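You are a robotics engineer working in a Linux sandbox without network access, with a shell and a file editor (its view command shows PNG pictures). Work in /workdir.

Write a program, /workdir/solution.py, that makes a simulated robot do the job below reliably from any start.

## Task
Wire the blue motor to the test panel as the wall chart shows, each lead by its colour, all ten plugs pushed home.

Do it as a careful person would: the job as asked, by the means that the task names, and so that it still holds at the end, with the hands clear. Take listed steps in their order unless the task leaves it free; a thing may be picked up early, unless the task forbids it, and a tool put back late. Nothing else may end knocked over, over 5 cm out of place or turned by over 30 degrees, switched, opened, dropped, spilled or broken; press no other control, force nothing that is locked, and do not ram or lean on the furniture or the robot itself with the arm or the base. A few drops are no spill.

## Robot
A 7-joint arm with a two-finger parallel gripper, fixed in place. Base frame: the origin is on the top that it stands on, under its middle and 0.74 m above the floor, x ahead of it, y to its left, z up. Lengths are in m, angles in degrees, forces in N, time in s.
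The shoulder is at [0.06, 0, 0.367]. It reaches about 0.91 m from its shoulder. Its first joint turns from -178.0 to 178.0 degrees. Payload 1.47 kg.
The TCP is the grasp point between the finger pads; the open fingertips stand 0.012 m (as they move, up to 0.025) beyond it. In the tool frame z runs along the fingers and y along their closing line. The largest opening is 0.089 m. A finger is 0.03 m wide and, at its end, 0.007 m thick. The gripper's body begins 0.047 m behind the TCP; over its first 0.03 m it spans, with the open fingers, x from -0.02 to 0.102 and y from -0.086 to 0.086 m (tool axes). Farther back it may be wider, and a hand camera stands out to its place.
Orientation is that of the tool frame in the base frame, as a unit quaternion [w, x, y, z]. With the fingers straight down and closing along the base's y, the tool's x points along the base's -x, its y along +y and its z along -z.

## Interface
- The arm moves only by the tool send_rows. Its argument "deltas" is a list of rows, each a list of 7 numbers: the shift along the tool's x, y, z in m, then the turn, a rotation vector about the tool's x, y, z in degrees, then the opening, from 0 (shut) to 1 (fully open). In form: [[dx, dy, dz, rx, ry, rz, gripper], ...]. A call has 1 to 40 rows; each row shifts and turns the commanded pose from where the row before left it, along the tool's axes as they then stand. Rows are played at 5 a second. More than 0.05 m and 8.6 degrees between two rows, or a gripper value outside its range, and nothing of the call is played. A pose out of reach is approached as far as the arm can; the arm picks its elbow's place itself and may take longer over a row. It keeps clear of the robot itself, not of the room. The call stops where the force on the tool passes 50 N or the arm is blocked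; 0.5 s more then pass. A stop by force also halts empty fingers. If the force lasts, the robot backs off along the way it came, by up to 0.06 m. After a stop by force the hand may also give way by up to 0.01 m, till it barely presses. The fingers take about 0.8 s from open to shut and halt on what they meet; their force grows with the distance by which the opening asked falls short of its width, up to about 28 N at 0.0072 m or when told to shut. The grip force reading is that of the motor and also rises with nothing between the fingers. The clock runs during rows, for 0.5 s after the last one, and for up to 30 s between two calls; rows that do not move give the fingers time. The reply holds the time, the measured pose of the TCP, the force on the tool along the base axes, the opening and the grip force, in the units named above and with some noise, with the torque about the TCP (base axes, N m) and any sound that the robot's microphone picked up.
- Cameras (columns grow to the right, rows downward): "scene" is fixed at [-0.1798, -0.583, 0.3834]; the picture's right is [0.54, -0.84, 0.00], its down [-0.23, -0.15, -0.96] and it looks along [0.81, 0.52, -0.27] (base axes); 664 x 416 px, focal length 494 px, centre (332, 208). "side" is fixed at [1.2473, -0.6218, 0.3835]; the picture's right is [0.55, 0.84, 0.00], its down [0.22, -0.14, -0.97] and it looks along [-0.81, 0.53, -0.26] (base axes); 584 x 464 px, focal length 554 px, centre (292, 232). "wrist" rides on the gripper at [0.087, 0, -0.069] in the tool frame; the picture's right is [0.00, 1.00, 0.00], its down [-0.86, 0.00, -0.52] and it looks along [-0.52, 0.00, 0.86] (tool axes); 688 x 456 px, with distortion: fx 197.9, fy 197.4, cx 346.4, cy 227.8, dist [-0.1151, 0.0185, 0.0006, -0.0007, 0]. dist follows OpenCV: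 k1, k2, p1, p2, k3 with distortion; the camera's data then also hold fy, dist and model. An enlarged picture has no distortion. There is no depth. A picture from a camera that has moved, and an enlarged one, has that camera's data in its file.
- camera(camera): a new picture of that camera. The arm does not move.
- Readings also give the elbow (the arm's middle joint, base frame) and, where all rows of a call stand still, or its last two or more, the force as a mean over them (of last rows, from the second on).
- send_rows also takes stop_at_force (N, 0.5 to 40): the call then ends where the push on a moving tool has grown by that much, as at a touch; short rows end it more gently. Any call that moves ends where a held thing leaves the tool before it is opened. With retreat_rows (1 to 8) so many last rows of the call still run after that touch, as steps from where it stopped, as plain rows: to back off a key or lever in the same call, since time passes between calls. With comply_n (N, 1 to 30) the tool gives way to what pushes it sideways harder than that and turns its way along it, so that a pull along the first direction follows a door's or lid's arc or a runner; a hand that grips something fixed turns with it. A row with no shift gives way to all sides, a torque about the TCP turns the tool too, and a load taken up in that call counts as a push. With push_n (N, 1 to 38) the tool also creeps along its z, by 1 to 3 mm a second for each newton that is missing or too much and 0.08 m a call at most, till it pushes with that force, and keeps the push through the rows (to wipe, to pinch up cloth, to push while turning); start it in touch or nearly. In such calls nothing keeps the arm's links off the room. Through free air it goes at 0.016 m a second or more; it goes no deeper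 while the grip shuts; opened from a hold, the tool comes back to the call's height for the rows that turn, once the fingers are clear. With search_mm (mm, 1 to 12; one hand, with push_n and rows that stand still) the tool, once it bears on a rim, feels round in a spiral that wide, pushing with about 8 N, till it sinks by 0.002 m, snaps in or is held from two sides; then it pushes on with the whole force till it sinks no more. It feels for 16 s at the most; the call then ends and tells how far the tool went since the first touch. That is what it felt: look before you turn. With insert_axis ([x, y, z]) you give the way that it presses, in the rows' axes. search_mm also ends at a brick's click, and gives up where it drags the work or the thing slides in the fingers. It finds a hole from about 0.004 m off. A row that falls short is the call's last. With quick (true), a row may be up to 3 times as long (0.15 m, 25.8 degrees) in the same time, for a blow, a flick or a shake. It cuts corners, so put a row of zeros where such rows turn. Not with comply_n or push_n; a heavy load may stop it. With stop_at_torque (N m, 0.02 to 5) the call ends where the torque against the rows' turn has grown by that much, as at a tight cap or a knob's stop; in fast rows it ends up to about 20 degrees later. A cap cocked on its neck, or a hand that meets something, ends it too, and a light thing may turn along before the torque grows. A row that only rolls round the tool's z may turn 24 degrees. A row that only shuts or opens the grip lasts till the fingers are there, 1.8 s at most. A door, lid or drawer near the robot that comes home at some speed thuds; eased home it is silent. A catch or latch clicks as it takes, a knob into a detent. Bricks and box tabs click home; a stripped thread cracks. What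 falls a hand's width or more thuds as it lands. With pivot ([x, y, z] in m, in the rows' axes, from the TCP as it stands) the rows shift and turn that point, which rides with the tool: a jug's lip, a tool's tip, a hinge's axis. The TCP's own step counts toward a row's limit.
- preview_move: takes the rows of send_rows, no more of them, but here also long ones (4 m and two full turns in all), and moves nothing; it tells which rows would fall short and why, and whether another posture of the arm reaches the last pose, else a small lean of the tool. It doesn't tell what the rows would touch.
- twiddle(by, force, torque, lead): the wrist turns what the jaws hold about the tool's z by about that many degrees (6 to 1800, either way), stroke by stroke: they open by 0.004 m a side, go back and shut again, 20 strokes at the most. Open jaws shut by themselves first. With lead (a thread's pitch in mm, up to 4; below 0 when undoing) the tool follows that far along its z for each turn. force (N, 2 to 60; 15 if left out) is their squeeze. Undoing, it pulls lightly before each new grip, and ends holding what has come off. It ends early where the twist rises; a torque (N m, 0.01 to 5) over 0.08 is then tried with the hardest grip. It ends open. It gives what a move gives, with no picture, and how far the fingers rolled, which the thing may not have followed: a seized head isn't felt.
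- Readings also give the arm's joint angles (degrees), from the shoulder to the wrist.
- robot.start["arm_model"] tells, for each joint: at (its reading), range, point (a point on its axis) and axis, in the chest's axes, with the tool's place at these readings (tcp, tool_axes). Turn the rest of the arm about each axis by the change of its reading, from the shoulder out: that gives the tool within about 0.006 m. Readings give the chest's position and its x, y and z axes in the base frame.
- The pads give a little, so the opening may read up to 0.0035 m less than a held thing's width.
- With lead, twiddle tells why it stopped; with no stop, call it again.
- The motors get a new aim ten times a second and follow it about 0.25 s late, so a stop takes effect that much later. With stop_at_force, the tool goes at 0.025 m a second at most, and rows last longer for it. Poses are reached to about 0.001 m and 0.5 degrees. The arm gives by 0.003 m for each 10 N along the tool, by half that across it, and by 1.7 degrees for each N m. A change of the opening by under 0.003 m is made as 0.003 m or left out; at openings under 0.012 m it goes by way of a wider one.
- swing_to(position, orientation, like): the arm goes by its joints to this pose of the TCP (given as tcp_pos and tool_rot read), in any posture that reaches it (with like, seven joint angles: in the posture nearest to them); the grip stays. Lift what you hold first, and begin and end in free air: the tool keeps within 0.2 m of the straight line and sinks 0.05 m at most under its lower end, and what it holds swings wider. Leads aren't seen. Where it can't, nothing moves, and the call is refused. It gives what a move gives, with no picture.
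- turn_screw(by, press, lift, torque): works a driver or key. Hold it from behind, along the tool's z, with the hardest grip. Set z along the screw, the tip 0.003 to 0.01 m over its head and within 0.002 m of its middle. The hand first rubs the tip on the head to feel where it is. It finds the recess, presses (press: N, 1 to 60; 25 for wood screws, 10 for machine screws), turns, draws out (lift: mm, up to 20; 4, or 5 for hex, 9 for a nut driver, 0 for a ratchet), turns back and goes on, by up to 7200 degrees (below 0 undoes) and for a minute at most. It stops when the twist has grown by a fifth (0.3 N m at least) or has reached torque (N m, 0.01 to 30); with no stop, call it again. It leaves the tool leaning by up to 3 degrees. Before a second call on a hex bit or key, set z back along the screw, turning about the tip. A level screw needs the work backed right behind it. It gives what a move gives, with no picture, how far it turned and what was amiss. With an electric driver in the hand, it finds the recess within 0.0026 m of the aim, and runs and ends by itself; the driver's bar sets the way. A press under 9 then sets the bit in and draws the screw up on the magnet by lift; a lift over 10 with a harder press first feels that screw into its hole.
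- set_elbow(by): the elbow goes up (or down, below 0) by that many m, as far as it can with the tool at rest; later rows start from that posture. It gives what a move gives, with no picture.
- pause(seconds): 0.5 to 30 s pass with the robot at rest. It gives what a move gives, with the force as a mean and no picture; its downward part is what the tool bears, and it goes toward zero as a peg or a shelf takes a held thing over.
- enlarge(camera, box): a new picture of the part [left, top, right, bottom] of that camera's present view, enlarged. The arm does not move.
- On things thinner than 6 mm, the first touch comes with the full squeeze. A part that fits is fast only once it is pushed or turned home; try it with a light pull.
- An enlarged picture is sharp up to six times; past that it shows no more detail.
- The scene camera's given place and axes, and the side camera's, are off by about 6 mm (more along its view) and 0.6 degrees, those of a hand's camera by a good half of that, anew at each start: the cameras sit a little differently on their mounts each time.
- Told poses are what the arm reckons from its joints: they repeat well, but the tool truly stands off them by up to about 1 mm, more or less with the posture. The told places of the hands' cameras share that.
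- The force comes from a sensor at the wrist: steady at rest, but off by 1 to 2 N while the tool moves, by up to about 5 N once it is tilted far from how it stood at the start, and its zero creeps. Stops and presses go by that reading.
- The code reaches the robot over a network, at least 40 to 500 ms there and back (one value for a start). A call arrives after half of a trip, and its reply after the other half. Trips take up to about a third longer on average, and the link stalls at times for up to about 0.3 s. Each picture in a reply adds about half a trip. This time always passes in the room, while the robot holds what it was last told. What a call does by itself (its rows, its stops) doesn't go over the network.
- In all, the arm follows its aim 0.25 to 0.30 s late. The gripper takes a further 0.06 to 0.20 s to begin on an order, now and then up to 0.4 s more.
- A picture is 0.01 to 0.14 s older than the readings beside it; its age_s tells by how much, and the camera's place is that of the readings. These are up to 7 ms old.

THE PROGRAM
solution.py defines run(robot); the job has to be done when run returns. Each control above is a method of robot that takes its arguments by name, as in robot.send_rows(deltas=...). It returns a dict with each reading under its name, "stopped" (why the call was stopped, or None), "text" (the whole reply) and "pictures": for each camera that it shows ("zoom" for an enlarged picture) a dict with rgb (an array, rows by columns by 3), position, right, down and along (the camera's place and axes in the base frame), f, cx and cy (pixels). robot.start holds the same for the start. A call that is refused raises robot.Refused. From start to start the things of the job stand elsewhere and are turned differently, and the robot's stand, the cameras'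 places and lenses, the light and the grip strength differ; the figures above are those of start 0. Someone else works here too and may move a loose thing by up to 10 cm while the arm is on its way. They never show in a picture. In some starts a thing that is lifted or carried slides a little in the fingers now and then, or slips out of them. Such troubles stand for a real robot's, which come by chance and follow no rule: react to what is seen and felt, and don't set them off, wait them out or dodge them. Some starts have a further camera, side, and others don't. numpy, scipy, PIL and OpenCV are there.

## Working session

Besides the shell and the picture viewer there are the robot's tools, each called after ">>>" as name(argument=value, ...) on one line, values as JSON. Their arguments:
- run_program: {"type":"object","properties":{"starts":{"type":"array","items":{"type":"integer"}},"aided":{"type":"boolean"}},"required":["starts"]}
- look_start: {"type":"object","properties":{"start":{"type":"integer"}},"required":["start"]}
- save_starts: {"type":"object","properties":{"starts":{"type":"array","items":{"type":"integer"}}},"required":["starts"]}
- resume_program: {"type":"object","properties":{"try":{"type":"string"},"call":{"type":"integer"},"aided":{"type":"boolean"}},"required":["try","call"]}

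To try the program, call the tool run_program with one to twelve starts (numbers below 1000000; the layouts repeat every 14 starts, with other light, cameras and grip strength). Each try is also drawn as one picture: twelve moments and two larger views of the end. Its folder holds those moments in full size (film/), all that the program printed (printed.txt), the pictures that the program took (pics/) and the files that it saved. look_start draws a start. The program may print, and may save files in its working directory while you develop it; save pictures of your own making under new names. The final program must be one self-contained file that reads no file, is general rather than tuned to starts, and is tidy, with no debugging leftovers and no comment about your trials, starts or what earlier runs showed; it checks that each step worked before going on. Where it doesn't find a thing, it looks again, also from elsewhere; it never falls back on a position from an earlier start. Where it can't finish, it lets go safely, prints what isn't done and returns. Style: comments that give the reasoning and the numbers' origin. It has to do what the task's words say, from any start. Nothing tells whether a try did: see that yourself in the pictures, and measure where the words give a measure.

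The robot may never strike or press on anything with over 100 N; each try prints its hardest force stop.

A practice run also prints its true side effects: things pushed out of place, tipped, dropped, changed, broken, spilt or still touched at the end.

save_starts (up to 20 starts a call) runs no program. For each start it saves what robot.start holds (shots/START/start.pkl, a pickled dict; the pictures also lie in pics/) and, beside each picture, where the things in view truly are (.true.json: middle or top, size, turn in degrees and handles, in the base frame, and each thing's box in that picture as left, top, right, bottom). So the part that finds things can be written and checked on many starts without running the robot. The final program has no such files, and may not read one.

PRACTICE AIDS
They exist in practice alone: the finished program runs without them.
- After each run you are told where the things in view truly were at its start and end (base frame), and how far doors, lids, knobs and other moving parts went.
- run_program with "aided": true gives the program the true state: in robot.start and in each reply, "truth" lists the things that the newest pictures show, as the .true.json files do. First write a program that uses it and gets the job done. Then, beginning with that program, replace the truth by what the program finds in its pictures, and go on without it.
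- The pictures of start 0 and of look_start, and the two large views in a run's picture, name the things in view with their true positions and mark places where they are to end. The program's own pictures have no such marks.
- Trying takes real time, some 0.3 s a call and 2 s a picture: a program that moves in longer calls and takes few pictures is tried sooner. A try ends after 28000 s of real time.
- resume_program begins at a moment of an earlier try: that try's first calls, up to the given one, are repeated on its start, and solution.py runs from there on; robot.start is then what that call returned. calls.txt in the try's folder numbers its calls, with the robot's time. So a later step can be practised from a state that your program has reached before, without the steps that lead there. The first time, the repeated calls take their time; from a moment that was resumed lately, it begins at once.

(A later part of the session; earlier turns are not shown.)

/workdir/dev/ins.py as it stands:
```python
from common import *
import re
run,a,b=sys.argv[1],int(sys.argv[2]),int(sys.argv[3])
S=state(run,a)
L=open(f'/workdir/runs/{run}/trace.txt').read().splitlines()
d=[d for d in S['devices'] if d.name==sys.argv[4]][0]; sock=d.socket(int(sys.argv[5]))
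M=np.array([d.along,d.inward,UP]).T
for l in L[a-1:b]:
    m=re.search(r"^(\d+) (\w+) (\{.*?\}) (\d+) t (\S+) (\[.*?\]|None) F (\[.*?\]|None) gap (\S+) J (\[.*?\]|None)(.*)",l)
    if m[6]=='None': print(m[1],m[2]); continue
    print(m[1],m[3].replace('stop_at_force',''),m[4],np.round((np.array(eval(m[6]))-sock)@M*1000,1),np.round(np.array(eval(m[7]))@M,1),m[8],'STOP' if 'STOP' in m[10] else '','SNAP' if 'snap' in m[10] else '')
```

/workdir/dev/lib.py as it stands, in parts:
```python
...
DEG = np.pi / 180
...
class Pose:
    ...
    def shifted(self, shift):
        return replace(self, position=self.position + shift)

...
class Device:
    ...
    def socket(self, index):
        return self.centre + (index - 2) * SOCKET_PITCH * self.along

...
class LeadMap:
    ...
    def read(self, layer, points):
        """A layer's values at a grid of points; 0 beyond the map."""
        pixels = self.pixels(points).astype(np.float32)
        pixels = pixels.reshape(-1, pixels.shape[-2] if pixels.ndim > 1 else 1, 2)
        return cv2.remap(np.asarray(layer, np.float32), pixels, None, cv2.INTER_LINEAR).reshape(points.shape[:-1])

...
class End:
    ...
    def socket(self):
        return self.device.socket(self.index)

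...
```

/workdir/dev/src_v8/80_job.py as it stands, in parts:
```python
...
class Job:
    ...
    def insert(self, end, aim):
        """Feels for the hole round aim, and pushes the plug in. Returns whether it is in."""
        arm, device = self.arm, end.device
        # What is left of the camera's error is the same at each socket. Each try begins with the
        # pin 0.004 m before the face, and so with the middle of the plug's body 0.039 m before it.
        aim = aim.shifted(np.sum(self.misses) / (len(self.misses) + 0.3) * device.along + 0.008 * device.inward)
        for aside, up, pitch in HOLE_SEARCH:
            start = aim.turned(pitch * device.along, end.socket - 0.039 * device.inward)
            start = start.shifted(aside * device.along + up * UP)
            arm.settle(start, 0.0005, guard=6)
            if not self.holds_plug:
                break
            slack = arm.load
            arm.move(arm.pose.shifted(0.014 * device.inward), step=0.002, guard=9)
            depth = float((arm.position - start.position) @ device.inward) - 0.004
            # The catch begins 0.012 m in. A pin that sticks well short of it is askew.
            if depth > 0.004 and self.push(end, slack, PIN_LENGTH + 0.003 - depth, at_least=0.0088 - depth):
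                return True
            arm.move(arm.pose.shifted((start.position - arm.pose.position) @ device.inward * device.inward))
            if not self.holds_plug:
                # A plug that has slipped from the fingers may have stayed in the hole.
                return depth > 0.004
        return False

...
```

```bash
cd /workdir && python3 dev/ins.py 024_start2015 558 615 panel 2; echo; python3 dev/ins.py 024_start2015 634 688 panel 2
```

```text
558 {'': 7} 1 [  0.4 -55.9  54.1] [-0.1 -0.3  0.2] 0.0128  
559 {'': 7} 1 [ -0.5 -56.   21.2] [-0.2  0.1  0.5] 0.0128  
560 enlarge
561 {'': 6} 1 [ -1.1 -48.5  22.1] [-0.2 -0.1  0.5] 0.0128  
562 {'': 9} 7 [ -1.  -41.5  21.3] [-0.3  0.3  0.3] 0.0128 STOP 
563 {} 1 [ -0.9 -47.8  22. ] [-0.2  0.1  0. ] 0.0128  
564 {'': 6} 1 [ -0.4 -49.9  21.6] [-0.1 -0.5  0.4] 0.0128  
565 {'': 6} 1 [ -0.6 -50.1  21.5] [-0.1 -0.4  0.4] 0.0128  
566 {'': 6} 1 [ -1.5 -50.8  20.3] [-0.1 -0.6  0.4] 0.0128  
567 {'': 6} 1 [ -0.6 -50.1  21.4] [-0.3 -0.7  0.3] 0.0128  
568 {'': 9} 7 [ -1.7 -45.1  21.2] [-0.3 -1.5  0.1] 0.0128 STOP 
569 {} 1 [ -1.1 -50.   21. ] [-0.1 -0.3  0.5] 0.0128  
570 {'': 6} 2 [ -0.8 -46.5  23.3] [-0.2  0.6 -0.1] 0.0128  
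571 {'': 6} 1 [ -1.  -46.2  21.8] [-0.4  0.5 -0.2] 0.0128  
572 {'': 6} 1 [ -1.  -46.3  22.8] [-0.2  0.6 -0.3] 0.0128  
573 {'': 9} 7 [ -1.7 -40.   23.6] [-0.   0.6 -0.1] 0.0128 STOP 
574 {} 1 [ -1.1 -46.2  23.3] [-0.4  0.8  0.1] 0.0128  
575 {'': 6} 1 [  2.  -48.   21.8] [-0.6 -0.4  0.1] 0.0128  
576 {'': 6} 1 [  0.8 -48.6  21.9] [ 0.1 -0.1  0.2] 0.0128  
577 {'': 6} 1 [  0.9 -48.6  21.9] [ 0.  -0.1  0. ] 0.0128  
578 {'': 6} 1 [  2.5 -48.2  22. ] [-0.2  0.1  0.2] 0.0128  
579 {'': 9} 7 [  2.1 -43.4  22.6] [-0.4 -0.9  0.4] 0.0128 STOP 
580 {} 1 [  1.8 -48.1  22.5] [-0.1  0.1  0.2] 0.0128  
581 {'': 6} 1 [ -3.3 -48.   22.2] [-0.2 -0.1  0.1] 0.0128  
582 {'': 9} 7 [ -3.7 -43.4  22. ] [-0.3 -1.4  0.3] 0.0128 STOP 
583 {} 1 [ -3.6 -48.3  22. ] [-0.2  0.2  0.1] 0.0128  
584 {'': 6} 2 [ -0.9 -52.   20.6] [ 0.  -0.7  0.8] 0.0128  
585 {'': 9} 7 [ -1.5 -46.1  20.3] [-0.1 -2.   0.4] 0.0128 STOP 
586 {} 1 [ -0.6 -52.4  20.3] [ 0.2 -0.6  0.7] 0.0128  
587 {'': 6} 2 [ -0.8 -48.   24.9] [-0.4 -0.1  0. ] 0.0128  
588 {'': 9} 7 [ -1.6 -43.1  25. ] [-0.5 -1.1  0.2] 0.0128 STOP 
589 {} 1 [ -0.6 -48.5  24.8] [-0.1 -0.1  0.1] 0.0128  
590 {'': 6} 1 [ -0.9 -48.3  19. ] [-0.2  0.1  0.1] 0.0128  
591 {'': 9} 7 [ -0.7 -42.   19.8] [-0.8 -0.9  1.6] 0.0128 STOP 
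592 {} 1 [ -1.1 -47.5  18.8] [-0.1  0.1  0.2] 0.0128  
593 {'': 6} 1 [  1.6 -50.2  21.4] [-0.2 -0.9  0.6] 0.0128  
594 {'': 9} 7 [  1.  -44.7  20.9] [-0.  -0.8  0.2] 0.0128 STOP 
595 {} 1 [  1.6 -49.7  20.9] [ 0.1 -0.1  0.3] 0.0128  
596 {'': 6} 1 [ -3.8 -50.2  21. ] [-0.1 -0.2  0.3] 0.0128  
597 {'': 9} 7 [ -3.8 -44.9  21. ] [-0.2 -1.6 -0.1] 0.0128 STOP 
598 {} 1 [ -4.  -49.7  20.9] [ 0.2 -0.2  0.5] 0.0128  
599 {'': 6} 2 [  1.9 -46.2  22.8] [-0.3  0.6 -0.1] 0.0128  
600 {'': 6} 1 [  1.9 -46.   22.7] [-0.5  0.3  0. ] 0.0128  
601 {'': 6} 1 [  0.9 -45.6  22.7] [-0.4  0.6 -0.2] 0.0128  
602 {'': 6} 1 [  1.1 -47.3  22.6] [-0.2  0.6 -0.3] 0.0128  
603 {'': 9} 7 [  1.3 -41.5  22.6] [-0.2 -0.2  0. ] 0.0128 STOP 
604 {} 1 [  1.7 -46.1  22.4] [-0.4  0.5 -0.1] 0.0128  
605 {'': 6} 1 [ -3.6 -45.6  22.4] [-0.2  0.5 -0.2] 0.0128  
606 {'': 6} 1 [ -3.5 -45.8  22.4] [-0.2  0.5 -0.4] 0.0128  
607 {'': 6} 1 [ -3.2 -47.3  23.5] [-0.2  0.5 -0.2] 0.0128  
608 {'': 6} 1 [ -4.1 -46.9  22.3] [-0.4  0.5 -0.4] 0.0128  
609 {'': 9} 7 [ -3.6 -41.3  22.9] [-0.3 -0.3 -0.1] 0.0128 STOP 
610 {} 1 [ -4.1 -45.6  22.9] [-0.4  0.6 -0.3] 0.0128  
611 {'': 6} 1 [ -1.3 -48.3  27.5] [-0.2 -0.1 -0.3] 0.0128  
612 {'': 6} 1 [ -1.1 -48.4  27.5] [-0.4  0.1  0. ] 0.0128  
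613 {'': 9} 7 [ -0.9 -43.1  28.3] [-0.  -0.9  0.2] 0.0128 STOP 
614 {} 1 [ -0.7 -48.7  28.1] [-0.3  0.1 -0.3] 0.0128  
615 {'': 10} 18 [-142.5 -210.9  -32.5] [-0.4  0.2 -0.6] 0.0128  

634 {'': 7} 1 [  0.4 -56.3  54.2] [-0.3  0.3 -0.1] 0.0132  
635 {'': 7} 1 [  0.2 -56.2  21.3] [-0.2  0.1 -0.2] 0.0128  
636 enlarge
637 {'': 6} 1 [ -0.4 -48.1  22.6] [0. 0. 0.] 0.0128  
638 {'': 6} 1 [ -1.  -48.1  22.6] [-0.3 -0.  -0.3] 0.0128  
639 {'': 6} 1 [ -1.  -48.2  21.3] [-0.1 -0.   0. ] 0.0128  
640 {'': 6} 1 [ -1.  -48.2  22.2] [-0.3 -0.   0.1] 0.0128  
641 {'': 9} 7 [ -1.2 -41.8  21.2] [ 0.4 -1.2 -1.3] 0.0128 STOP 
642 {} 1 [ -0.8 -48.4  22.4] [-0.4  0.1 -0.3] 0.0128  
643 {'': 6} 1 [  0.  -50.6  22.1] [-0.2 -0.8  0.4] 0.0128  
644 {'': 6} 1 [ -0.7 -49.9  21.2] [-0.1 -0.4  0.1] 0.0128  
645 {'': 9} 7 [ -1.3 -44.7  21.1] [-0.3 -1.2  0. ] 0.0128 STOP 
646 {} 1 [ -1.3 -49.9  21.2] [-0.1 -0.6  0.2] 0.0128  
647 {'': 6} 2 [ -0.  -46.1  23.5] [-0.4  0.6 -0.5] 0.0128  
648 {'': 6} 1 [ -1.1 -46.1  22.9] [-0.2  0.5 -0.6] 0.0128  
649 {'': 9} 7 [ -1.1 -35.   23.1] [-0.5 -6.5  0. ] 0.0128  
650 {} 2 [ -1.1 -34.7  23.2] [  0.6 -10.6  -0.9] 0.0128  
651 {} 2 [ -1.2 -34.4  23.2] [  0.3 -15.4  -0.9] 0.0128  
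652 {} 2 [ -1.2 -34.3  23.2] [ -0.2 -21.1  -0.2] 0.0128  
653 {} 1 [ -1.3 -46.3  22.7] [-0.4  0.8 -0.4] 0.0128  
654 {'': 6} 1 [  2.5 -47.5  22.6] [-0.2  0.1  0. ] 0.0128  
655 {'': 6} 1 [  1.7 -48.6  22.6] [-0.4  0.1  0. ] 0.0128  
656 {'': 6} 1 [  0.6 -48.   21.6] [-0.6 -0.  -0.1] 0.0128  
657 {'': 6} 1 [  1.7 -48.5  22.6] [-0.4  0.3  0.2] 0.0128  
658 {'': 9} 7 [  0.9 -43.   22.3] [-0.6 -0.8 -0.1] 0.0128 STOP 
659 {} 1 [  2.1 -48.3  22.4] [-0.   0.3 -0.5] 0.0128  
660 {'': 6} 1 [ -2.9 -48.1  22.4] [-0.1  0.1  0.1] 0.0128  
661 {'': 6} 1 [ -2.8 -48.   22.3] [0. 0. 0.] 0.0128  
662 {'': 6} 1 [ -3.3 -48.7  22. ] [-0.1  0.2  0.1] 0.0128  
663 {'': 6} 1 [ -4.2 -48.2  22.1] [-0.4  0.3 -0.1] 0.0128  
664 {'': 9} 7 [ -4.4 -43.   21.9] [-0.3 -1.2 -0.3] 0.0128 STOP 
665 {} 1 [ -3.8 -47.9  21.8] [-0.4  0.3 -0.2] 0.0128  
666 {'': 6} 2 [ -0.  -52.2  20.7] [-0.1 -1.   0.4] 0.0128  
667 {'': 6} 1 [ -1.4 -51.3  20.4] [-0.  -0.8  0.5] 0.0128  
668 {'': 6} 1 [ -1.6 -52.2  20.5] [-0.2 -0.8  0.3] 0.0128  
669 {'': 6} 1 [ -0.9 -52.6  20.4] [-0.2 -0.8  0.2] 0.0128  
670 {'': 9} 7 [ -0.8 -45.5  20.3] [-0.2 -1.6  0. ] 0.0128 STOP 
671 {} 1 [ -0.5 -51.8  20.3] [ 0.  -0.6  0.3] 0.0128  
672 {'': 6} 2 [ -0.3 -49.   25.5] [-0.6  0.1 -0.3] 0.0128  
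673 {'': 6} 1 [ -1.2 -48.   25.3] [-0.2  0.2 -0.1] 0.0128  
674 {'': 9} 7 [ -1.3 -42.9  25.3] [-0.6 -1.1  0.3] 0.0128 STOP 
675 {} 1 [ -0.7 -48.2  24.2] [-0.2  0.2  0. ] 0.0128  
676 {'': 6} 1 [ -0.7 -48.4  19.2] [-0.4  0.1  0.1] 0.0128  
677 {'': 9} 7 [ -0.6 -37.1  19.8] [-0.5 -6.   0.3] 0.0128  
678 {} 2 [ -0.5 -33.7  20.1] [-0.9 -4.3  0.5] 0.0128  
679 {} 2 [ -0.6 -31.5  20. ] [-0.6 -4.7  0.1] 0.0128  
680 {} 2 [ -1.1 -30.9  20. ] [-1.2 -9.4  0.1] 0.0128  
681 {} 2 [ -0.8 -30.1  20.2] [ -0.9 -12.3  -0.2] 0.0128  
682 {} 2 [ -0.9 -29.6  20.2] [ -1.7 -16.1   2.3] 0.0128  
683 {} 2 [ -1.  -28.9  20.2] [ -0.6 -19.3  -0.7] 0.0128  
684 {} 2 [ -0.9 -24.8  20.2] [ -0.6 -17.1   1.4] 0.0128  SNAP
685 {} 2 [ -0.9 -24.8  20.3] [  0.6 -22.4  -1.3] 0.0128  
686 {} 2 [ -0.9 -24.8  20.2] [ -1.  -27.1   0.9] 0.0128  
687 {} 1 [ -0.9 -24.7  20.3] [-1.  -6.3  0.6] 0.0128  
688 {} 1 [ -0.9 -24.7  20.2] [-0.4 -0.2  0. ] 0.0208  
```

```bash
cd /workdir && python3 - <<'EOF'
import glob,re,numpy as np
rows=[]
for d in sorted(glob.glob('runs/019_start*')+glob.glob('runs/02[014]_start*')):
    L=open(d+'/log.txt').read().splitlines()
    dev=None; out=[]
    for l in L:
        if l.endswith('Pick') or ' Pick' in l: dev='p' if 'panel' in l else 'm'
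        m=re.search(r'insert True calls (\d+) miss \[(.*?)\]',l)
        if m:
            v=np.array(m[2].split(),float)*1000; out.append((dev,int(m[1]),v[0],v[2]))
    if not out: continue
    rows.append(out)
    print(d[5:].ljust(16),' '.join(f"{o[0]}{o[3]:+.1f}{'*' if o[1]>26 else ' '}" for o in out), f"| mean {np.mean([o[3] for o in out]):+.1f}")
z=np.concatenate([[o[3] for o in r] for r in rows]); print('rms',np.sqrt(np.mean(z**2)), 'over 1.3:',(np.abs(z)>1.3).mean())
for name,same in (('all',False),('same device',True)):
  for k in (0.3,1,2):
    e=[]
    for r in rows:
        for i,o in enumerate(r):
            prev=[np.clip(p[3],-2,2) for p in r[:i] if not same or p[0]==o[0]]
            e.append(o[3]-np.sum(prev)/(len(prev)+k))
    e=np.array(e); print(name,k,np.sqrt(np.mean(e**2)).round(2),(np.abs(e)>1.3).mean().round(3))
EOF
```

```text
021_start1001    p-0.6  m+1.2  p+0.1  m-0.6  m+0.1  p+0.3  m+0.3  p+0.4  m+0.2  p-0.3  | mean +0.1
021_start1002    p+0.4  m+0.9  p+0.5  m+1.1  m+0.7  p-0.1  p+0.6  m+1.4  p+0.1  m+1.6  | mean +0.7
021_start1003    p+0.4  m-0.7  m-0.6  p-0.4  m+0.6  p-0.2  m-0.5  p-0.1  p-0.0  m+0.5  | mean -0.1
021_start1005    p+0.3  m+0.3  m-0.4  p+1.1  p-0.0  m-0.1  m+0.9  p+0.9  p-0.4  m+0.8  | mean +0.3
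021_start1006    p+0.0  m+0.3  p+0.0  m-0.0  m-0.2  p+0.7  p+0.3  m+0.3  m-0.5  p+0.2  | mean +0.1
021_start1007    p+0.2  m+0.3  p-0.2  m+0.1  m+0.9  p-0.4  p+0.2  m+1.1  p+0.1  m+0.5  | mean +0.3
021_start1008    m+0.0  p-0.3  m+0.8  p+0.1  m-0.4  p+1.1  m+0.6  p-0.1  p+0.8  m-1.7  | mean +0.1
021_start1009    p-0.8  m-1.0  m-0.4  p-0.6  m-0.6  p-0.3  p+0.4  m-0.8  m-0.5  p-1.5  | mean -0.6
021_start1010    m-0.2  p-0.7  m+1.4* p-0.1  p-0.5  m+0.1  m+1.1  p-0.3  p+0.8  m+0.6  | mean +0.2
021_start1011    p-0.1  m+0.1  m+1.4  p-0.5  p+0.9  m-0.4  m-0.9  p+0.5  p-0.0  m-0.6  | mean +0.0
021_start1012    p-0.9  m-0.4  p-2.8* m-0.1  p-0.6  m-0.5* m-0.8  p-1.0  p-1.1  m-0.7  | mean -0.9
021_start1013    m-0.1  p-0.2  m-0.4  p-0.6  m+1.4  p+0.1  p-0.5  m+0.6* p-0.1  m-0.5  | mean -0.0
024_start2005    p+0.1  m+1.3  m-0.2  p-0.0  p-0.1  m+1.2  m+0.8  p-0.3  p-0.3  m+0.8  | mean +0.3
024_start2015    p-1.8  m-0.8  p-1.3  m-1.3  m-3.5* p-0.8  p-1.7* m-1.4  p-1.8* m-1.7  | mean -1.6
024_start660013  p-0.1  m-0.1  m-0.4  p-0.1  p-0.3  m+0.2  m+0.5  p+0.8  p+0.7  m-0.8  | mean +0.0
rms 0.8007496487667041 over 1.3: 0.09333333333333334
all 0.3 0.67 0.053
all 1 0.67 0.053
all 2 0.68 0.053
same device 0.3 0.68 0.053
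same device 1 0.68 0.047
same device 2 0.69 0.047
```

```bash
cd /workdir && python3 - <<'EOF'
import glob,re,numpy as np
rows=[]
for d in sorted(glob.glob('runs/02[014]_start*')):
    out=[np.array(m[1].split(),float)*1000 for m in re.finditer(r'insert True calls \d+ miss \[(.*?)\]',open(d+'/log.txt').read())]
    if out: rows.append(np.array(out))
print([round(r[:,0].mean(),1) for r in rows], np.abs(np.concatenate(rows)[:,0]).max())
EOF
grep -n "misses\|HOLE_SEARCH" src/*.py; sed -n 1,16p src/80_job.py; grep -h " insert " runs/019_start*/log.txt runs/020_start*/log.txt | head -3
```

```text
[np.float64(1.0), np.float64(0.3), np.float64(-1.0), np.float64(-0.6), np.float64(0.1), np.float64(-0.3), np.float64(-0.5), np.float64(0.1), np.float64(-0.8), np.float64(-0.1), np.float64(0.2), np.float64(-1.0), np.float64(-0.2), np.float64(-0.3), np.float64(0.4)] 1.5
src/80_job.py:6:HOLE_SEARCH = np.array([(0, 0, 0), (0, 0, 5), (0, 0, -5), (2.5, 0, 0), (-2.5, 0, 0), (0, 0, 10), (0, 3, 0), (0, -3, 0),
src/80_job.py:23:        self.misses = []     # how far to the right of the aim each hole has turned out to be
src/80_job.py:303:        aim = aim.shifted(np.sum(self.misses) / (len(self.misses) + 0.3) * device.along + 0.008 * device.inward)
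src/80_job.py:304:        for aside, up, pitch in HOLE_SEARCH:
src/80_job.py:336:                self.misses.append((arm.position - aim.position) @ end.device.along)
# -------------------------------------------------------------------------------------- the job

# Where a hole is felt for: to the right, upwards, and with the pin pitched up about the plug's middle.
# The pin finds it from 0.002 m off. A tip that is too low or too high mostly belongs to a plug that
# lay aslant on a cable, and 5 degrees move it by 0.003 m; else the plug has slid in the fingers.
HOLE_SEARCH = np.array([(0, 0, 0), (0, 0, 5), (0, 0, -5), (2.5, 0, 0), (-2.5, 0, 0), (0, 0, 10), (0, 3, 0), (0, -3, 0),
                        (2.5, 0, 5), (-2.5, 0, 5), (2.5, 0, -5), (-2.5, 0, -5), (0, 6, 0)]) * [0.001, 0.001, DEG]


# What the opening reads on a plug's body: 0.0127 m across its flats, 0.0141 m across its corners.
BODY_GAPS = (0.0110, 0.0148)
THINNEST_GRIP = 0.0008       # under this the fingers are empty


class Job:
    def __init__(self, robot):
```

```bash
cd /workdir && python3 - <<'EOF'
p='src/80_job.py'; s=open(p).read()
a=s.index("# Where a hole is felt for"); b=s.index("# What the opening reads on a plug's body")
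s=s[:a]+'''# Where a hole is felt for: to the right, upwards, and with the pin pitched up about the plug's middle.
# The pin finds it from 0.0013 m off, so neighbours lie 0.002 m apart at most. A tip that is much too
# low or too high mostly belongs to a plug that lay aslant on a cable, and 5 degrees move it by
# 0.003 m; else the plug has slid in the fingers.
HOLE_SEARCH = np.array([(0, 0, 0), (0, 0, 5), (0, -1.7, 0), (0, 1.7, 0), (0, 0, -5), (2, 0, 0), (-2, 0, 0),
                        (0, 1.5, 5), (0, 0, 10), (0, -1.5, -5), (0, 3.4, 0), (0, -3.4, 0),
                        (2, -1.7, 0), (-2, -1.7, 0), (2, 1.7, 0), (-2, 1.7, 0),
                        (2, 0, 5), (-2, 0, 5), (2, 0, -5), (-2, 0, -5), (0, 5.4, 0)]) * [0.001, 0.001, DEG]

'''+s[b:]
s=s.replace("# how far to the right of the aim each hole has turned out to be","# how far to the right of the aim, and over it, each hole has turned out to be")
old=s[s.index("        # What is left of the camera's error"):s.index("        for aside, up, pitch in HOLE_SEARCH")]
new='''        # What is left of the camera's and the arm's error is much the same at each socket. It is under
        # 0.002 m; a greater miss came from how that one plug sat in the fingers.
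        usual = np.clip(np.reshape(self.misses, (-1, 2)), -0.002, 0.002).sum(axis=0) / (len(self.misses) + 0.3)
        # Each try begins with the pin 0.004 m before the face, and so with the middle of the plug's
        # body 0.039 m before it.
        aim = aim.shifted(usual @ [device.along, UP] + 0.008 * device.inward)
'''
s=s.replace(old,new)
s=s.replace("self.misses.append((arm.position - aim.position) @ end.device.along)","self.misses.append([end.device.along, UP] @ (arm.position - aim.position))")
open(p,'w').write(s)
EOF
diff dev/src_v8/80_job.py src/80_job.py; awk 'length>120' src/*.py; python3 - <<'EOF'
import numpy as np
UP=np.array([0,0,1.]); al=np.array([.6,.8,0])
for m in ([], [[al,UP]@np.array([.001,0,-.003])]):
    u=np.clip(np.reshape(m,(-1,2)),-.002,.002).sum(axis=0)/(len(m)+.3); print(u@[al,UP])
EOF
dev/build.sh dev/debug.py
```

```text
4,8c4,10
< # The pin finds it from 0.002 m off. A tip that is too low or too high mostly belongs to a plug that
< # lay aslant on a cable, and 5 degrees move it by 0.003 m; else the plug has slid in the fingers.
< HOLE_SEARCH = np.array([(0, 0, 0), (0, 0, 5), (0, 0, -5), (2.5, 0, 0), (-2.5, 0, 0), (0, 0, 10), (0, 3, 0), (0, -3, 0),
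<                         (2.5, 0, 5), (-2.5, 0, 5), (2.5, 0, -5), (-2.5, 0, -5), (0, 6, 0)]) * [0.001, 0.001, DEG]
< 
---
> # The pin finds it from 0.0013 m off, so neighbours lie 0.002 m apart at most. A tip that is much too
> # low or too high mostly belongs to a plug that lay aslant on a cable, and 5 degrees move it by
> # 0.003 m; else the plug has slid in the fingers.
> HOLE_SEARCH = np.array([(0, 0, 0), (0, 0, 5), (0, -1.7, 0), (0, 1.7, 0), (0, 0, -5), (2, 0, 0), (-2, 0, 0),
>                         (0, 1.5, 5), (0, 0, 10), (0, -1.5, -5), (0, 3.4, 0), (0, -3.4, 0),
>                         (2, -1.7, 0), (-2, -1.7, 0), (2, 1.7, 0), (-2, 1.7, 0),
>                         (2, 0, 5), (-2, 0, 5), (2, 0, -5), (-2, 0, -5), (0, 5.4, 0)]) * [0.001, 0.001, DEG]
23c25
<         self.misses = []     # how far to the right of the aim each hole has turned out to be
---
>         self.misses = []     # how far to the right of the aim, and over it, each hole has turned out to be
301,303c303,308
<         # What is left of the camera's error is the same at each socket. Each try begins with the
<         # pin 0.004 m before the face, and so with the middle of the plug's body 0.039 m before it.
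<         aim = aim.shifted(np.sum(self.misses) / (len(self.misses) + 0.3) * device.along + 0.008 * device.inward)
---
>         # What is left of the camera's and the arm's error is much the same at each socket. It is under
>         # 0.002 m; a greater miss came from how that one plug sat in the fingers.
>         usual = np.clip(np.reshape(self.misses, (-1, 2)), -0.002, 0.002).sum(axis=0) / (len(self.misses) + 0.3)
>         # Each try begins with the pin 0.004 m before the face, and so with the middle of the plug's
>         # body 0.039 m before it.
>         aim = aim.shifted(usual @ [device.along, UP] + 0.008 * device.inward)
336c341
<                 self.misses.append((arm.position - aim.position) @ end.device.along)
---
>                 self.misses.append([end.device.along, UP] @ (arm.position - aim.position))
[0. 0. 0.]
[ 0.00027692  0.00036923 -0.00153846]
```

>>> run_program(starts=[2015,1012,1002,3013,3023,3027,3029,3033,3035,3037,3040,3044], aided=false)

```text
start 2015: the program ran to its end; ended at 913 s after 511 calls; force stops 0; side effects: none; picture: runs/025_start2015/film.png
truly, at the start (base frame, m): red test lead middle [0.46, 0.181, 0.003]; red plug middle [0.292, 0.019, 0.006], turned -95.0 degrees; red plug middle [0.628, 0.342, 0.006], turned -76.0 degrees; black test lead middle [0.422, 0.207, 0.003]; black plug middle [0.258, 0.041, 0.006], turned -71.0 degrees; black plug middle [0.587, 0.372, 0.006], turned -83.0 degrees; yellow test lead middle [0.461, 0.299, 0.003]; yellow plug middle [0.31, 0.121, 0.006], turned -68.0 degrees; yellow plug middle [0.612, 0.476, 0.006], turned -102.0 degrees; blue test lead middle [0.359, 0.253, 0.003]; blue plug middle [0.201, 0.082, 0.006], turned -134.0 degrees; blue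 plug middle [0.517, 0.425, 0.006], turned -73.0 degrees; green test lead middle [0.412, 0.346, 0.003]; green plug middle [0.254, 0.174, 0.006], turned -100.0 degrees; green plug middle [0.568, 0.518, 0.006], turned -63.0 degrees
truly, at the end (base frame, m): red test lead middle [0.434, 0.278, 0.037]; red plug middle [0.269, 0.268, 0.062], turned 53.0 degrees; red plug middle [0.455, 0.444, 0.062], turned 48.0 degrees; black test lead middle [0.469, 0.309, 0.031]; black plug middle [0.318, 0.315, 0.062], turned 72.0 degrees; black plug middle [0.478, 0.469, 0.062], turned 47.0 degrees; yellow test lead middle [0.397, 0.258, 0.031]; yellow plug middle [0.22, 0.221, 0.062], turned 44.0 degrees; yellow plug middle [0.433, 0.419, 0.062], turned -90.0 degrees; blue test lead middle [0.446, 0.321, 0.032]; blue plug middle [0.294, 0.291, 0.062], turned 49.0 degrees; blue plug middle [0.501, 0.494, 0.062], turned 48.0 degrees; green test lead middle [0.416, 0.266, 0.031]; green plug middle [0.245, 0.244, 0.062], turned 54.0 degrees; green plug middle [0.41, 0.394, 0.062], turned 48.0 degrees; grey test panel middle [0.209, 0.331, 0.07], turned 44.0 degrees
All ten plugs are home.

start 1012: the program ran to its end; ended at 707 s after 428 calls; force stops 0; side effects: none; picture: runs/025_start1012/film.png
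truly, at the start (base frame, m): red test lead middle [0.501, 0.375, 0.003]; red plug middle [0.342, 0.205, 0.006], turned -92.0 degrees; red plug middle [0.66, 0.545, 0.006], turned -73.0 degrees; black test lead middle [0.283, 0.309, 0.004]; black plug middle [0.163, 0.116, 0.007], turned -45.0 degrees; black plug middle [0.384, 0.517, 0.006], turned 144.0 degrees; yellow test lead middle [0.46, 0.417, 0.003]; yellow plug middle [0.288, 0.26, 0.006], turned -77.0 degrees; yellow plug middle [0.632, 0.574, 0.006], turned -112.0 degrees; blue test lead middle [0.344, 0.366, 0.004]; blue plug middle [0.168, 0.215, 0.006], turned -77.0 degrees; blue plug middle [0.519, 0.519, 0.006], turned -53.0 degrees; green test lead middle [0.388, 0.464, 0.003]; green plug middle [0.218, 0.308, 0.006], turned -40.0 degrees; green plug middle [0.562, 0.618, 0.006], turned -48.0 degrees
truly, at the end (base frame, m): red test lead middle [0.35, 0.389, 0.038]; red plug middle [0.199, 0.376, 0.062], turned -167.0 degrees; red plug middle [0.373, 0.571, 0.062], turned 106.0 degrees; black test lead middle [0.372, 0.407, 0.031]; black plug middle [0.253, 0.416, 0.062], turned -144.0 degrees; black plug middle [0.402, 0.588, 0.062], turned 30.0 degrees; yellow test lead middle [0.308, 0.367, 0.045]; yellow plug middle [0.145, 0.335, 0.062], turned 53.0 degrees; yellow plug middle [0.343, 0.554, 0.062], turned -105.0 degrees; blue test lead middle [0.386, 0.422, 0.034]; blue plug middle [0.226, 0.396, 0.062], turned 57.0 degrees; blue plug middle [0.431, 0.605, 0.062], turned 30.0 degrees; green test lead middle [0.325, 0.38, 0.031]; green plug middle [0.172, 0.355, 0.062], turned 47.0 degrees; green plug middle [0.314, 0.536, 0.062], turned 30.0 degrees; grey test panel middle [0.147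, 0.445, 0.07], turned 37.0 degrees
All ten plugs are home.

start 1002: the program ran to its end; ended at 796 s after 439 calls; force stops 0; side effects: none; picture: runs/025_start1002/film.png
truly, at the start (base frame, m): red test lead middle [0.549, -0.232, 0.004]; red plug middle [0.324, -0.29, 0.006], turned 109.0 degrees; red plug middle [0.78, -0.221, 0.006], turned -94.0 degrees; black test lead middle [0.464, -0.227, 0.003]; black plug middle [0.232, -0.244, 0.006], turned 170.0 degrees; black plug middle [0.692, -0.186, 0.007], turned 19.0 degrees; yellow test lead middle [0.596, -0.165, 0.003]; yellow plug middle [0.364, -0.188, 0.006], turned -122.0 degrees; yellow plug middle [0.828, -0.142, 0.006], turned -152.0 degrees; blue test lead middle [0.421, -0.16, 0.003]; blue plug middle [0.188, -0.166, 0.006], turned -166.0 degrees; blue plug middle [0.653, -0.141, 0.006], turned -113.0 degrees; green test lead middle [0.564, -0.095, 0.003]; green plug middle [0.331, -0.103, 0.006], turned -145.0 degrees; green plug middle [0.797, -0.087, 0.006], turned -108.0 degrees
truly, at the end (base frame, m): red test lead middle [0.499, -0.165, 0.034]; red plug middle [0.358, -0.045, 0.062], turned 6.0 degrees; red plug middle [0.622, -0.082, 0.062], turned 3.0 degrees; black test lead middle [0.53, -0.165, 0.032]; black plug middle [0.426, -0.039, 0.062], turned 50.0 degrees; black plug middle [0.656, -0.08, 0.062], turned -158.0 degrees; yellow test lead middle [0.451, -0.157, 0.037]; yellow plug middle [0.29, -0.051, 0.062], turned 6.0 degrees; yellow plug middle [0.588, -0.083, 0.062], turned -6.0 degrees; blue test lead middle [0.537, -0.151, 0.03]; blue plug middle [0.392, -0.042, 0.062], turned 17.0 degrees; blue plug middle [0.69, -0.078, 0.062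], turned -133.0 degrees; green test lead middle [0.475, -0.14, 0.031]; green plug middle [0.324, -0.048, 0.062], turned -45.0 degrees; green plug middle [0.554, -0.085, 0.062], turned 180.0 degrees; rewound blue motor middle [0.616, 0.017, 0.07], turned 3.0 degrees
All ten plugs are home.

start 3013: the program ran to its end; ended at 1241 s after 756 calls; force stops 0; side effects: none; picture: runs/025_start3013/film.png
truly, at the start (base frame, m): red test lead middle [0.644, -0.147, 0.003]; red plug middle [0.411, -0.136, 0.006], turned -141.0 degrees; red plug middle [0.876, -0.157, 0.006], turned -122.0 degrees; black test lead middle [0.503, -0.103, 0.003]; black plug middle [0.273, -0.095, 0.006], turned -86.0 degrees; black plug middle [0.735, -0.125, 0.006], turned 76.0 degrees; yellow test lead middle [0.592, -0.051, 0.004]; yellow plug middle [0.362, -0.072, 0.006], turned -90.0 degrees; yellow plug middle [0.824, -0.041, 0.006], turned -164.0 degrees; blue test lead middle [0.51, -0.068, 0.004]; blue plug middle [0.291, -0.14, 0.006], turned 93.0 degrees; blue plug middle [0.74, -0.033, 0.006], turned -78.0 degrees; green test lead middle [0.642, 0.012, 0.003]; green plug middle [0.411, -0.014, 0.006], turned -141.0 degrees; green plug middle [0.874, 0.039, 0.006], turned -104.0 degrees; grey test panel middle [0.402, 0.119, 0.07], turned 8.0 degrees
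truly, at the end (base frame, m): red test lead middle [0.555, -0.075, 0.04]; red plug middle [0.415, 0.033, 0.062], turned 78.0 degrees; red plug middle [0.681, 0.027, 0.062], turned 145.0 degrees; black test lead middle [0.592, -0.067, 0.035]; black plug middle [0.482, 0.042, 0.062], turned -172.0 degrees; black plug middle [0.715, 0.032, 0.062], turned -174.0 degrees; yellow test lead middle [0.525, -0.044, 0.029]; yellow plug middle [0.347, 0.023, 0.062], turned 8.0 degrees; yellow plug middle [0.647, 0.023, 0.062], turned 4.0 degrees; blue test lead middle [0.585, -0.035, 0.031]; blue plug middle [0.448, 0.036, 0.062], turned 9.0 degrees; blue plug middle [0.748, 0.036, 0.062], turned -175.0 degrees; green test lead middle [0.53, -0.063, 0.029]; green plug middle [0.381, 0.028, 0.062], turned 14.0 degrees; green plug middle [0.613, 0.019, 0.062], turned 7.0 degrees; rewound blue motor middle [0.668, 0.126, 0.07], turned 7.0 degrees
All ten plugs are home.

start 3023: the program ran to its end; ended at 899 s after 512 calls; force stops 0; side effects: none; picture: runs/025_start3023/film.png
truly, at the start (base frame, m): red test lead middle [0.46, 0.181, 0.003]; red plug middle [0.292, 0.019, 0.006], turned -95.0 degrees; red plug middle [0.628, 0.342, 0.006], turned -76.0 degrees; black test lead middle [0.422, 0.207, 0.003]; black plug middle [0.258, 0.041, 0.006], turned -71.0 degrees; black plug middle [0.587, 0.372, 0.006], turned -83.0 degrees; yellow test lead middle [0.461, 0.299, 0.003]; yellow plug middle [0.31, 0.121, 0.006], turned -68.0 degrees; yellow plug middle [0.612, 0.476, 0.006], turned -102.0 degrees; blue test lead middle [0.359, 0.253, 0.003]; blue plug middle [0.201, 0.082, 0.006], turned -134.0 degrees; blue plug middle [0.517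, 0.425, 0.006], turned -73.0 degrees; green test lead middle [0.412, 0.346, 0.003]; green plug middle [0.254, 0.174, 0.006], turned -100.0 degrees; green plug middle [0.568, 0.518, 0.006], turned -63.0 degrees; grey test panel middle [0.209, 0.331, 0.07], turned 44.0 degrees
truly, at the end (base frame, m): red test lead middle [0.438, 0.282, 0.037]; red plug middle [0.269, 0.268, 0.062], turned -26.0 degrees; red plug middle [0.456, 0.444, 0.062], turned 23.0 degrees; black test lead middle [0.464, 0.307, 0.029]; black plug middle [0.318, 0.315, 0.062], turned 106.0 degrees; black plug middle [0.478, 0.469, 0.062], turned 23.0 degrees; yellow test lead middle [0.398, 0.265, 0.029]; yellow plug middle [0.22, 0.221, 0.062], turned 45.0 degrees; yellow plug middle [0.433, 0.419, 0.062], turned 31.0 degrees; blue test lead middle [0.447, 0.323, 0.035]; blue plug middle [0.294, 0.291, 0.062], turned 27.0 degrees; blue plug middle [0.501, 0.494, 0.062], turned -132.0 degrees; green test lead middle [0.411, 0.265, 0.027]; green plug middle [0.245, 0.244, 0.062], turned -164.0 degrees; green plug middle [0.41, 0.394, 0.062], turned -115.0 degrees; grey test panel middle [0.209, 0.331, 0.07], turned 44.0 degrees
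All ten plugs are home.

start 3027: the program ran to its end; ended at 967 s after 526 calls; force stops 0; side effects: none; picture: runs/025_start3027/film.png
truly, at the start (base frame, m): red test lead middle [0.644, -0.147, 0.003]; red plug middle [0.411, -0.136, 0.006], turned -141.0 degrees; red plug middle [0.876, -0.157, 0.006], turned -122.0 degrees; black test lead middle [0.503, -0.103, 0.003]; black plug middle [0.273, -0.095, 0.006], turned -86.0 degrees; black plug middle [0.735, -0.125, 0.006], turned 76.0 degrees; yellow test lead middle [0.592, -0.051, 0.004]; yellow plug middle [0.362, -0.072, 0.006], turned -90.0 degrees; yellow plug middle [0.824, -0.041, 0.006], turned -164.0 degrees; blue test lead middle [0.51, -0.068, 0.004]; blue plug middle [0.291, -0.14, 0.006], turned 93.0 degrees; blue plug middle [0.74, -0.033, 0.006], turned -78.0 degrees; green test lead middle [0.642, 0.012, 0.003]; green plug middle [0.411, -0.014, 0.006], turned -141.0 degrees; green plug middle [0.874, 0.039, 0.006], turned -104.0 degrees; grey test panel middle [0.402, 0.119, 0.07], turned 8.0 degrees
truly, at the end (base frame, m): red test lead middle [0.553, -0.075, 0.039]; red plug middle [0.414, 0.033, 0.062], turned 68.0 degrees; red plug middle [0.681, 0.028, 0.062], turned 42.0 degrees; black test lead middle [0.588, -0.064, 0.035]; black plug middle [0.482, 0.042, 0.062], turned -170.0 degrees; black plug middle [0.715, 0.031, 0.062], turned -173.0 degrees; yellow test lead middle [0.518, -0.055, 0.03]; yellow plug middle [0.347, 0.023, 0.062], turned 9.0 degrees; yellow plug middle [0.647, 0.023, 0.062], turned -6.0 degrees; blue test lead middle [0.589, -0.044, 0.031]; blue plug middle [0.448, 0.037, 0.062], turned -169.0 degrees; blue plug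 middle [0.748, 0.036, 0.062], turned -173.0 degrees; green test lead middle [0.527, -0.069, 0.027]; green plug middle [0.381, 0.028, 0.062], turned 39.0 degrees; green plug middle [0.614, 0.019, 0.062], turned 6.0 degrees; rewound blue motor middle [0.668, 0.126, 0.07], turned 7.0 degrees
All ten plugs are home.

start 3029: the program ran to its end; ended at 1018 s after 609 calls; force stops 0; side effects: none; picture: runs/025_start3029/film.png
truly, at the start (base frame, m): red test lead middle [0.5, 0.349, 0.003]; red plug middle [0.329, 0.191, 0.006], turned 165.0 degrees; red plug middle [0.672, 0.506, 0.006], turned -90.0 degrees; black test lead middle [0.394, 0.281, 0.003]; black plug middle [0.236, 0.11, 0.006], turned -70.0 degrees; black plug middle [0.553, 0.452, 0.006], turned -80.0 degrees; yellow test lead middle [0.475, 0.43, 0.003]; yellow plug middle [0.316, 0.259, 0.006], turned -71.0 degrees; yellow plug middle [0.634, 0.601, 0.006], turned -104.0 degrees; blue test lead middle [0.316, 0.331, 0.003]; blue plug middle [0.161, 0.158, 0.006], turned -134.0 degrees; blue plug middle [0.471, 0.505, 0.006], turned -72.0 degrees; green test lead middle [0.343, 0.421, 0.003]; green plug middle [0.181, 0.253, 0.006], turned -101.0 degrees; green plug middle [0.505, 0.589, 0.006], turned -64.0 degrees; grey test panel middle [0.124, 0.364, 0.07], turned 38.0 degrees
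truly, at the end (base frame, m): red test lead middle [0.346, 0.33, 0.035]; red plug middle [0.183, 0.309, 0.062], turned 72.0 degrees; red plug middle [0.365, 0.502, 0.062], turned 152.0 degrees; black test lead middle [0.383, 0.361, 0.029]; black plug middle [0.232, 0.355, 0.062], turned 61.0 degrees; black plug middle [0.389, 0.525, 0.062], turned 43.0 degrees; yellow test lead middle [0.308, 0.309, 0.033]; yellow plug middle [0.134, 0.262, 0.062], turned 44.0 degrees; yellow plug middle [0.34, 0.478, 0.062], turned -99.0 degrees; blue test lead middle [0.373, 0.37, 0.033]; blue plug middle [0.208, 0.332, 0.062], turned -163.0 degrees; blue plug middle [0.414, 0.548, 0.062], turned -45.0 degrees; green test lead middle [0.309, 0.293, 0.034]; green plug middle [0.158, 0.285, 0.062], turned 44.0 degrees; green plug middle [0.316, 0.455, 0.062], turned 38.0 degrees; grey test panel middle [0.123, 0.372, 0.07], turned 44.0 degrees
All ten plugs are home.

start 3033: the program ran to its end; ended at 974 s after 554 calls; force stops 0; side effects: none; picture: runs/025_start3033/film.png
truly, at the start (base frame, m): red test lead middle [0.301, -0.521, 0.003]; red plug middle [0.138, -0.355, 0.006], turned 176.0 degrees; red plug middle [0.465, -0.687, 0.006], turned -165.0 degrees; black test lead middle [0.239, -0.387, 0.003]; black plug middle [0.072, -0.224, 0.006], turned 172.0 degrees; black plug middle [0.39, -0.563, 0.006], turned 152.0 degrees; yellow test lead middle [0.351, -0.472, 0.003]; yellow plug middle [0.192, -0.302, 0.006], turned -170.0 degrees; yellow plug middle [0.509, -0.643, 0.006], turned 153.0 degrees; blue test lead middle [0.353, -0.353, 0.003]; blue plug middle [0.22, -0.162, 0.006], turned 73.0 degrees; blue plug middle [0.487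, -0.544, 0.006], turned -170.0 degrees; green test lead middle [0.479, -0.388, 0.003]; green plug middle [0.308, -0.231, 0.006], turned 145.0 degrees; green plug middle [0.663, -0.531, 0.006], turned -165.0 degrees; grey test panel middle [0.37, -0.148, 0.07], turned -45.0 degrees
truly, at the end (base frame, m): red test lead middle [0.307, -0.373, 0.035]; red plug middle [0.308, -0.209, 0.062], turned -24.0 degrees; red plug middle [0.478, -0.403, 0.062], turned -159.0 degrees; black test lead middle [0.338, -0.413, 0.031]; black plug middle [0.356, -0.257, 0.062], turned -28.0 degrees; black plug middle [0.495, -0.432, 0.062], turned -156.0 degrees; yellow test lead middle [0.286, -0.334, 0.038]; yellow plug middle [0.26, -0.161, 0.062], turned 76.0 degrees; yellow plug middle [0.46, -0.374, 0.062], turned 121.0 degrees; blue test lead middle [0.345, -0.41, 0.032]; blue plug middle [0.332, -0.233, 0.062], turned -44.0 degrees; blue plug middle [0.513, -0.462, 0.062], turned 131.0 degrees; green test lead middle [0.28, -0.339, 0.029]; green plug middle [0.284, -0.185, 0.062], turned 107.0 degrees; green plug middle [0.443, -0.345, 0.062], turned 151.0 degrees; grey test panel middle [0.37, -0.148, 0.07], turned -45.0 degrees
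All ten plugs are home.

start 3035: the program ran to its end; ended at 1080 s after 605 calls; force stops 0; side effects: none; picture: runs/025_start3035/film.png
truly, at the start (base frame, m): red test lead middle [0.625, -0.24, 0.003]; red plug middle [0.392, -0.247, 0.006], turned -137.0 degrees; red plug middle [0.858, -0.232, 0.006], turned -118.0 degrees; black test lead middle [0.437, -0.196, 0.003]; black plug middle [0.204, -0.189, 0.006], turned -118.0 degrees; black plug middle [0.67, -0.203, 0.006], turned -130.0 degrees; yellow test lead middle [0.658, -0.097, 0.003]; yellow plug middle [0.441, -0.039, 0.006], turned -101.0 degrees; yellow plug middle [0.871, -0.156, 0.006], turned -92.0 degrees; blue test lead middle [0.479, -0.151, 0.003]; blue plug middle [0.246, -0.153, 0.006], turned 170.0 degrees; blue plug middle [0.712, -0.151, 0.006], turned -112.0 degrees; green test lead middle [0.562, -0.099, 0.004]; green plug middle [0.332, -0.066, 0.006], turned -172.0 degrees; green plug middle [0.793, -0.122, 0.006], turned -82.0 degrees; rewound blue motor middle [0.668, 0.042, 0.07], turned 0.0 degrees
truly, at the end (base frame, m): red test lead middle [0.529, -0.123, 0.036]; red plug middle [0.409, 0.015, 0.062], turned 34.0 degrees; red plug middle [0.669, -0.058, 0.062], turned 86.0 degrees; black test lead middle [0.579, -0.128, 0.037]; black plug middle [0.477, 0.015, 0.062], turned 42.0 degrees; black plug middle [0.703, -0.057, 0.062], turned -172.0 degrees; yellow test lead middle [0.483, -0.111, 0.028]; yellow plug middle [0.341, 0.014, 0.062], turned 59.0 degrees; yellow plug middle [0.635, -0.058, 0.062], turned -75.0 degrees; blue test lead middle [0.585, -0.116, 0.041]; blue plug middle [0.443, 0.015, 0.062], turned 1.0 degrees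; blue plug middle [0.737, -0.057, 0.062], turned -113.0 degrees; green test lead middle [0.483, -0.12, 0.03]; green plug middle [0.375, 0.014, 0.062], turned 12.0 degrees; green plug middle [0.602, -0.058, 0.062], turned 1.0 degrees; rewound blue motor middle [0.668, 0.042, 0.07], turned 0.0 degrees
All ten plugs are home.

start 3037: the program ran to its end; ended at 1373 s after 748 calls; force stops 0; side effects: none; picture: runs/025_start3037/film.png
truly, at the start (base frame, m): red test lead middle [0.46, 0.181, 0.003]; red plug middle [0.292, 0.019, 0.006], turned -95.0 degrees; red plug middle [0.628, 0.342, 0.006], turned -76.0 degrees; black test lead middle [0.422, 0.207, 0.003]; black plug middle [0.258, 0.041, 0.006], turned -71.0 degrees; black plug middle [0.587, 0.372, 0.006], turned -83.0 degrees; yellow test lead middle [0.461, 0.299, 0.003]; yellow plug middle [0.31, 0.121, 0.006], turned -68.0 degrees; yellow plug middle [0.612, 0.476, 0.006], turned -102.0 degrees; blue test lead middle [0.359, 0.253, 0.003]; blue plug middle [0.201, 0.082, 0.006], turned -134.0 degrees; blue plug middle [0.517, 0.425, 0.006], turned -73.0 degrees; green test lead middle [0.412, 0.346, 0.003]; green plug middle [0.254, 0.174, 0.006], turned -100.0 degrees; green plug middle [0.568, 0.518, 0.006], turned -63.0 degrees
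truly, at the end (base frame, m): red test lead middle [0.435, 0.276, 0.04]; red plug middle [0.269, 0.268, 0.062], turned 150.0 degrees; red plug middle [0.456, 0.444, 0.062], turned 48.0 degrees; black test lead middle [0.469, 0.307, 0.036]; black plug middle [0.318, 0.315, 0.062], turned 111.0 degrees; black plug middle [0.479, 0.469, 0.062], turned 47.0 degrees; yellow test lead middle [0.396, 0.254, 0.036]; yellow plug middle [0.22, 0.221, 0.062], turned 44.0 degrees; yellow plug middle [0.433, 0.419, 0.062], turned -86.0 degrees; blue test lead middle [0.463, 0.325, 0.038]; blue plug middle [0.294, 0.291, 0.062], turned -136.0 degrees; blue plug middle [0.501, 0.494, 0.062], turned -133.0 degrees; green test lead middle [0.41, 0.247, 0.033]; green plug middle [0.245, 0.244, 0.062], turned 44.0 degrees; green plug middle [0.41, 0.394, 0.062], turned 48.0 degrees; grey test panel middle [0.209, 0.331, 0.07], turned 44.0 degrees
All ten plugs are home.

start 3040: the program ran to its end; ended at 934 s after 530 calls; force stops 0; side effects: none; picture: runs/025_start3040/film.png
truly, at the start (base frame, m): red test lead middle [0.334, -0.502, 0.003]; red plug middle [0.16, -0.347, 0.006], turned -180.0 degrees; red plug middle [0.508, -0.656, 0.006], turned -161.0 degrees; black test lead middle [0.259, -0.389, 0.003]; black plug middle [0.093, -0.226, 0.006], turned -161.0 degrees; black plug middle [0.424, -0.553, 0.006], turned -173.0 degrees; yellow test lead middle [0.372, -0.368, 0.004]; yellow plug middle [0.163, -0.266, 0.006], turned 62.0 degrees; yellow plug middle [0.554, -0.507, 0.006], turned -140.0 degrees; blue test lead middle [0.3, -0.288, 0.003]; blue plug middle [0.109, -0.155, 0.006], turned 143.0 degrees; blue plug middle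 [0.491, -0.421, 0.006], turned -156.0 degrees; green test lead middle [0.39, -0.399, 0.003]; green plug middle [0.218, -0.245, 0.006], turned -131.0 degrees; green plug middle [0.564, -0.552, 0.006], turned -133.0 degrees
truly, at the end (base frame, m): red test lead middle [0.316, -0.383, 0.037]; red plug middle [0.267, -0.225, 0.062], turned 122.0 degrees; red plug middle [0.493, -0.379, 0.062], turned 70.0 degrees; black test lead middle [0.352, -0.416, 0.03]; black plug middle [0.321, -0.266, 0.062], turned 71.0 degrees; black plug middle [0.519, -0.401, 0.062], turned -138.0 degrees; yellow test lead middle [0.286, -0.346, 0.036]; yellow plug middle [0.213, -0.184, 0.062], turned -37.0 degrees; yellow plug middle [0.468, -0.356, 0.062], turned -42.0 degrees; blue test lead middle [0.363, -0.404, 0.035]; blue plug middle [0.294, -0.246, 0.062], turned 143.0 degrees; blue plug middle [0.544, -0.424, 0.062], turned 121.0 degrees; green test lead middle [0.277, -0.356, 0.031]; green plug middle [0.24, -0.204, 0.062], turned 79.0 degrees; green plug middle [0.443, -0.334, 0.062], turned 139.0 degrees; grey test panel middle [0.32, -0.156, 0.07], turned -37.0 degrees
All ten plugs are home.

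start 3044: the program ran to its end; ended at 779 s after 461 calls; force stops 0; side effects: none; picture: runs/025_start3044/film.png
truly, at the start (base frame, m): red test lead middle [0.593, -0.264, 0.003]; red plug middle [0.36, -0.257, 0.006], turned -140.0 degrees; red plug middle [0.826, -0.27, 0.006], turned -121.0 degrees; black test lead middle [0.46, -0.217, 0.003]; black plug middle [0.227, -0.221, 0.006], turned -115.0 degrees; black plug middle [0.693, -0.212, 0.006], turned -127.0 degrees; yellow test lead middle [0.549, -0.168, 0.003]; yellow plug middle [0.317, -0.187, 0.006], turned -113.0 degrees; yellow plug middle [0.782, -0.15, 0.006], turned -147.0 degrees; blue test lead middle [0.459, -0.054, 0.003]; blue plug middle [0.226, -0.058, 0.006], turned 179.0 degrees; blue plug middle [0.692, -0.049, 0.006], turned -119.0 degrees; green test lead middle [0.644, -0.142, 0.003]; green plug middle [0.412, -0.154, 0.006], turned -144.0 degrees; green plug middle [0.877, -0.129, 0.006], turned -107.0 degrees; grey test panel middle [0.389, 0.03, 0.07], turned 3.0 degrees
truly, at the end (base frame, m): red test lead middle [0.522, -0.132, 0.035]; red plug middle [0.394, -0.057, 0.062], turned 47.0 degrees; red plug middle [0.633, 0.008, 0.062], turned 109.0 degrees; black test lead middle [0.564, -0.132, 0.03]; black plug middle [0.461, -0.053, 0.062], turned 135.0 degrees; black plug middle [0.667, 0.007, 0.062], turned -1.0 degrees; yellow test lead middle [0.477, -0.124, 0.032]; yellow plug middle [0.326, -0.061, 0.062], turned 4.0 degrees; yellow plug middle [0.599, 0.008, 0.062], turned -126.0 degrees; blue test lead middle [0.551, -0.103, 0.031]; blue plug middle [0.427, -0.055, 0.062], turned 0.0 degrees; blue plug middle [0.701, 0.007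, 0.062], turned -1.0 degrees; green test lead middle [0.477, -0.137, 0.032]; green plug middle [0.36, -0.059, 0.062], turned 22.0 degrees; green plug middle [0.566, 0.009, 0.062], turned -1.0 degrees; grey test panel middle [0.389, 0.03, 0.07], turned 3.0 degrees
All ten plugs are home.
```

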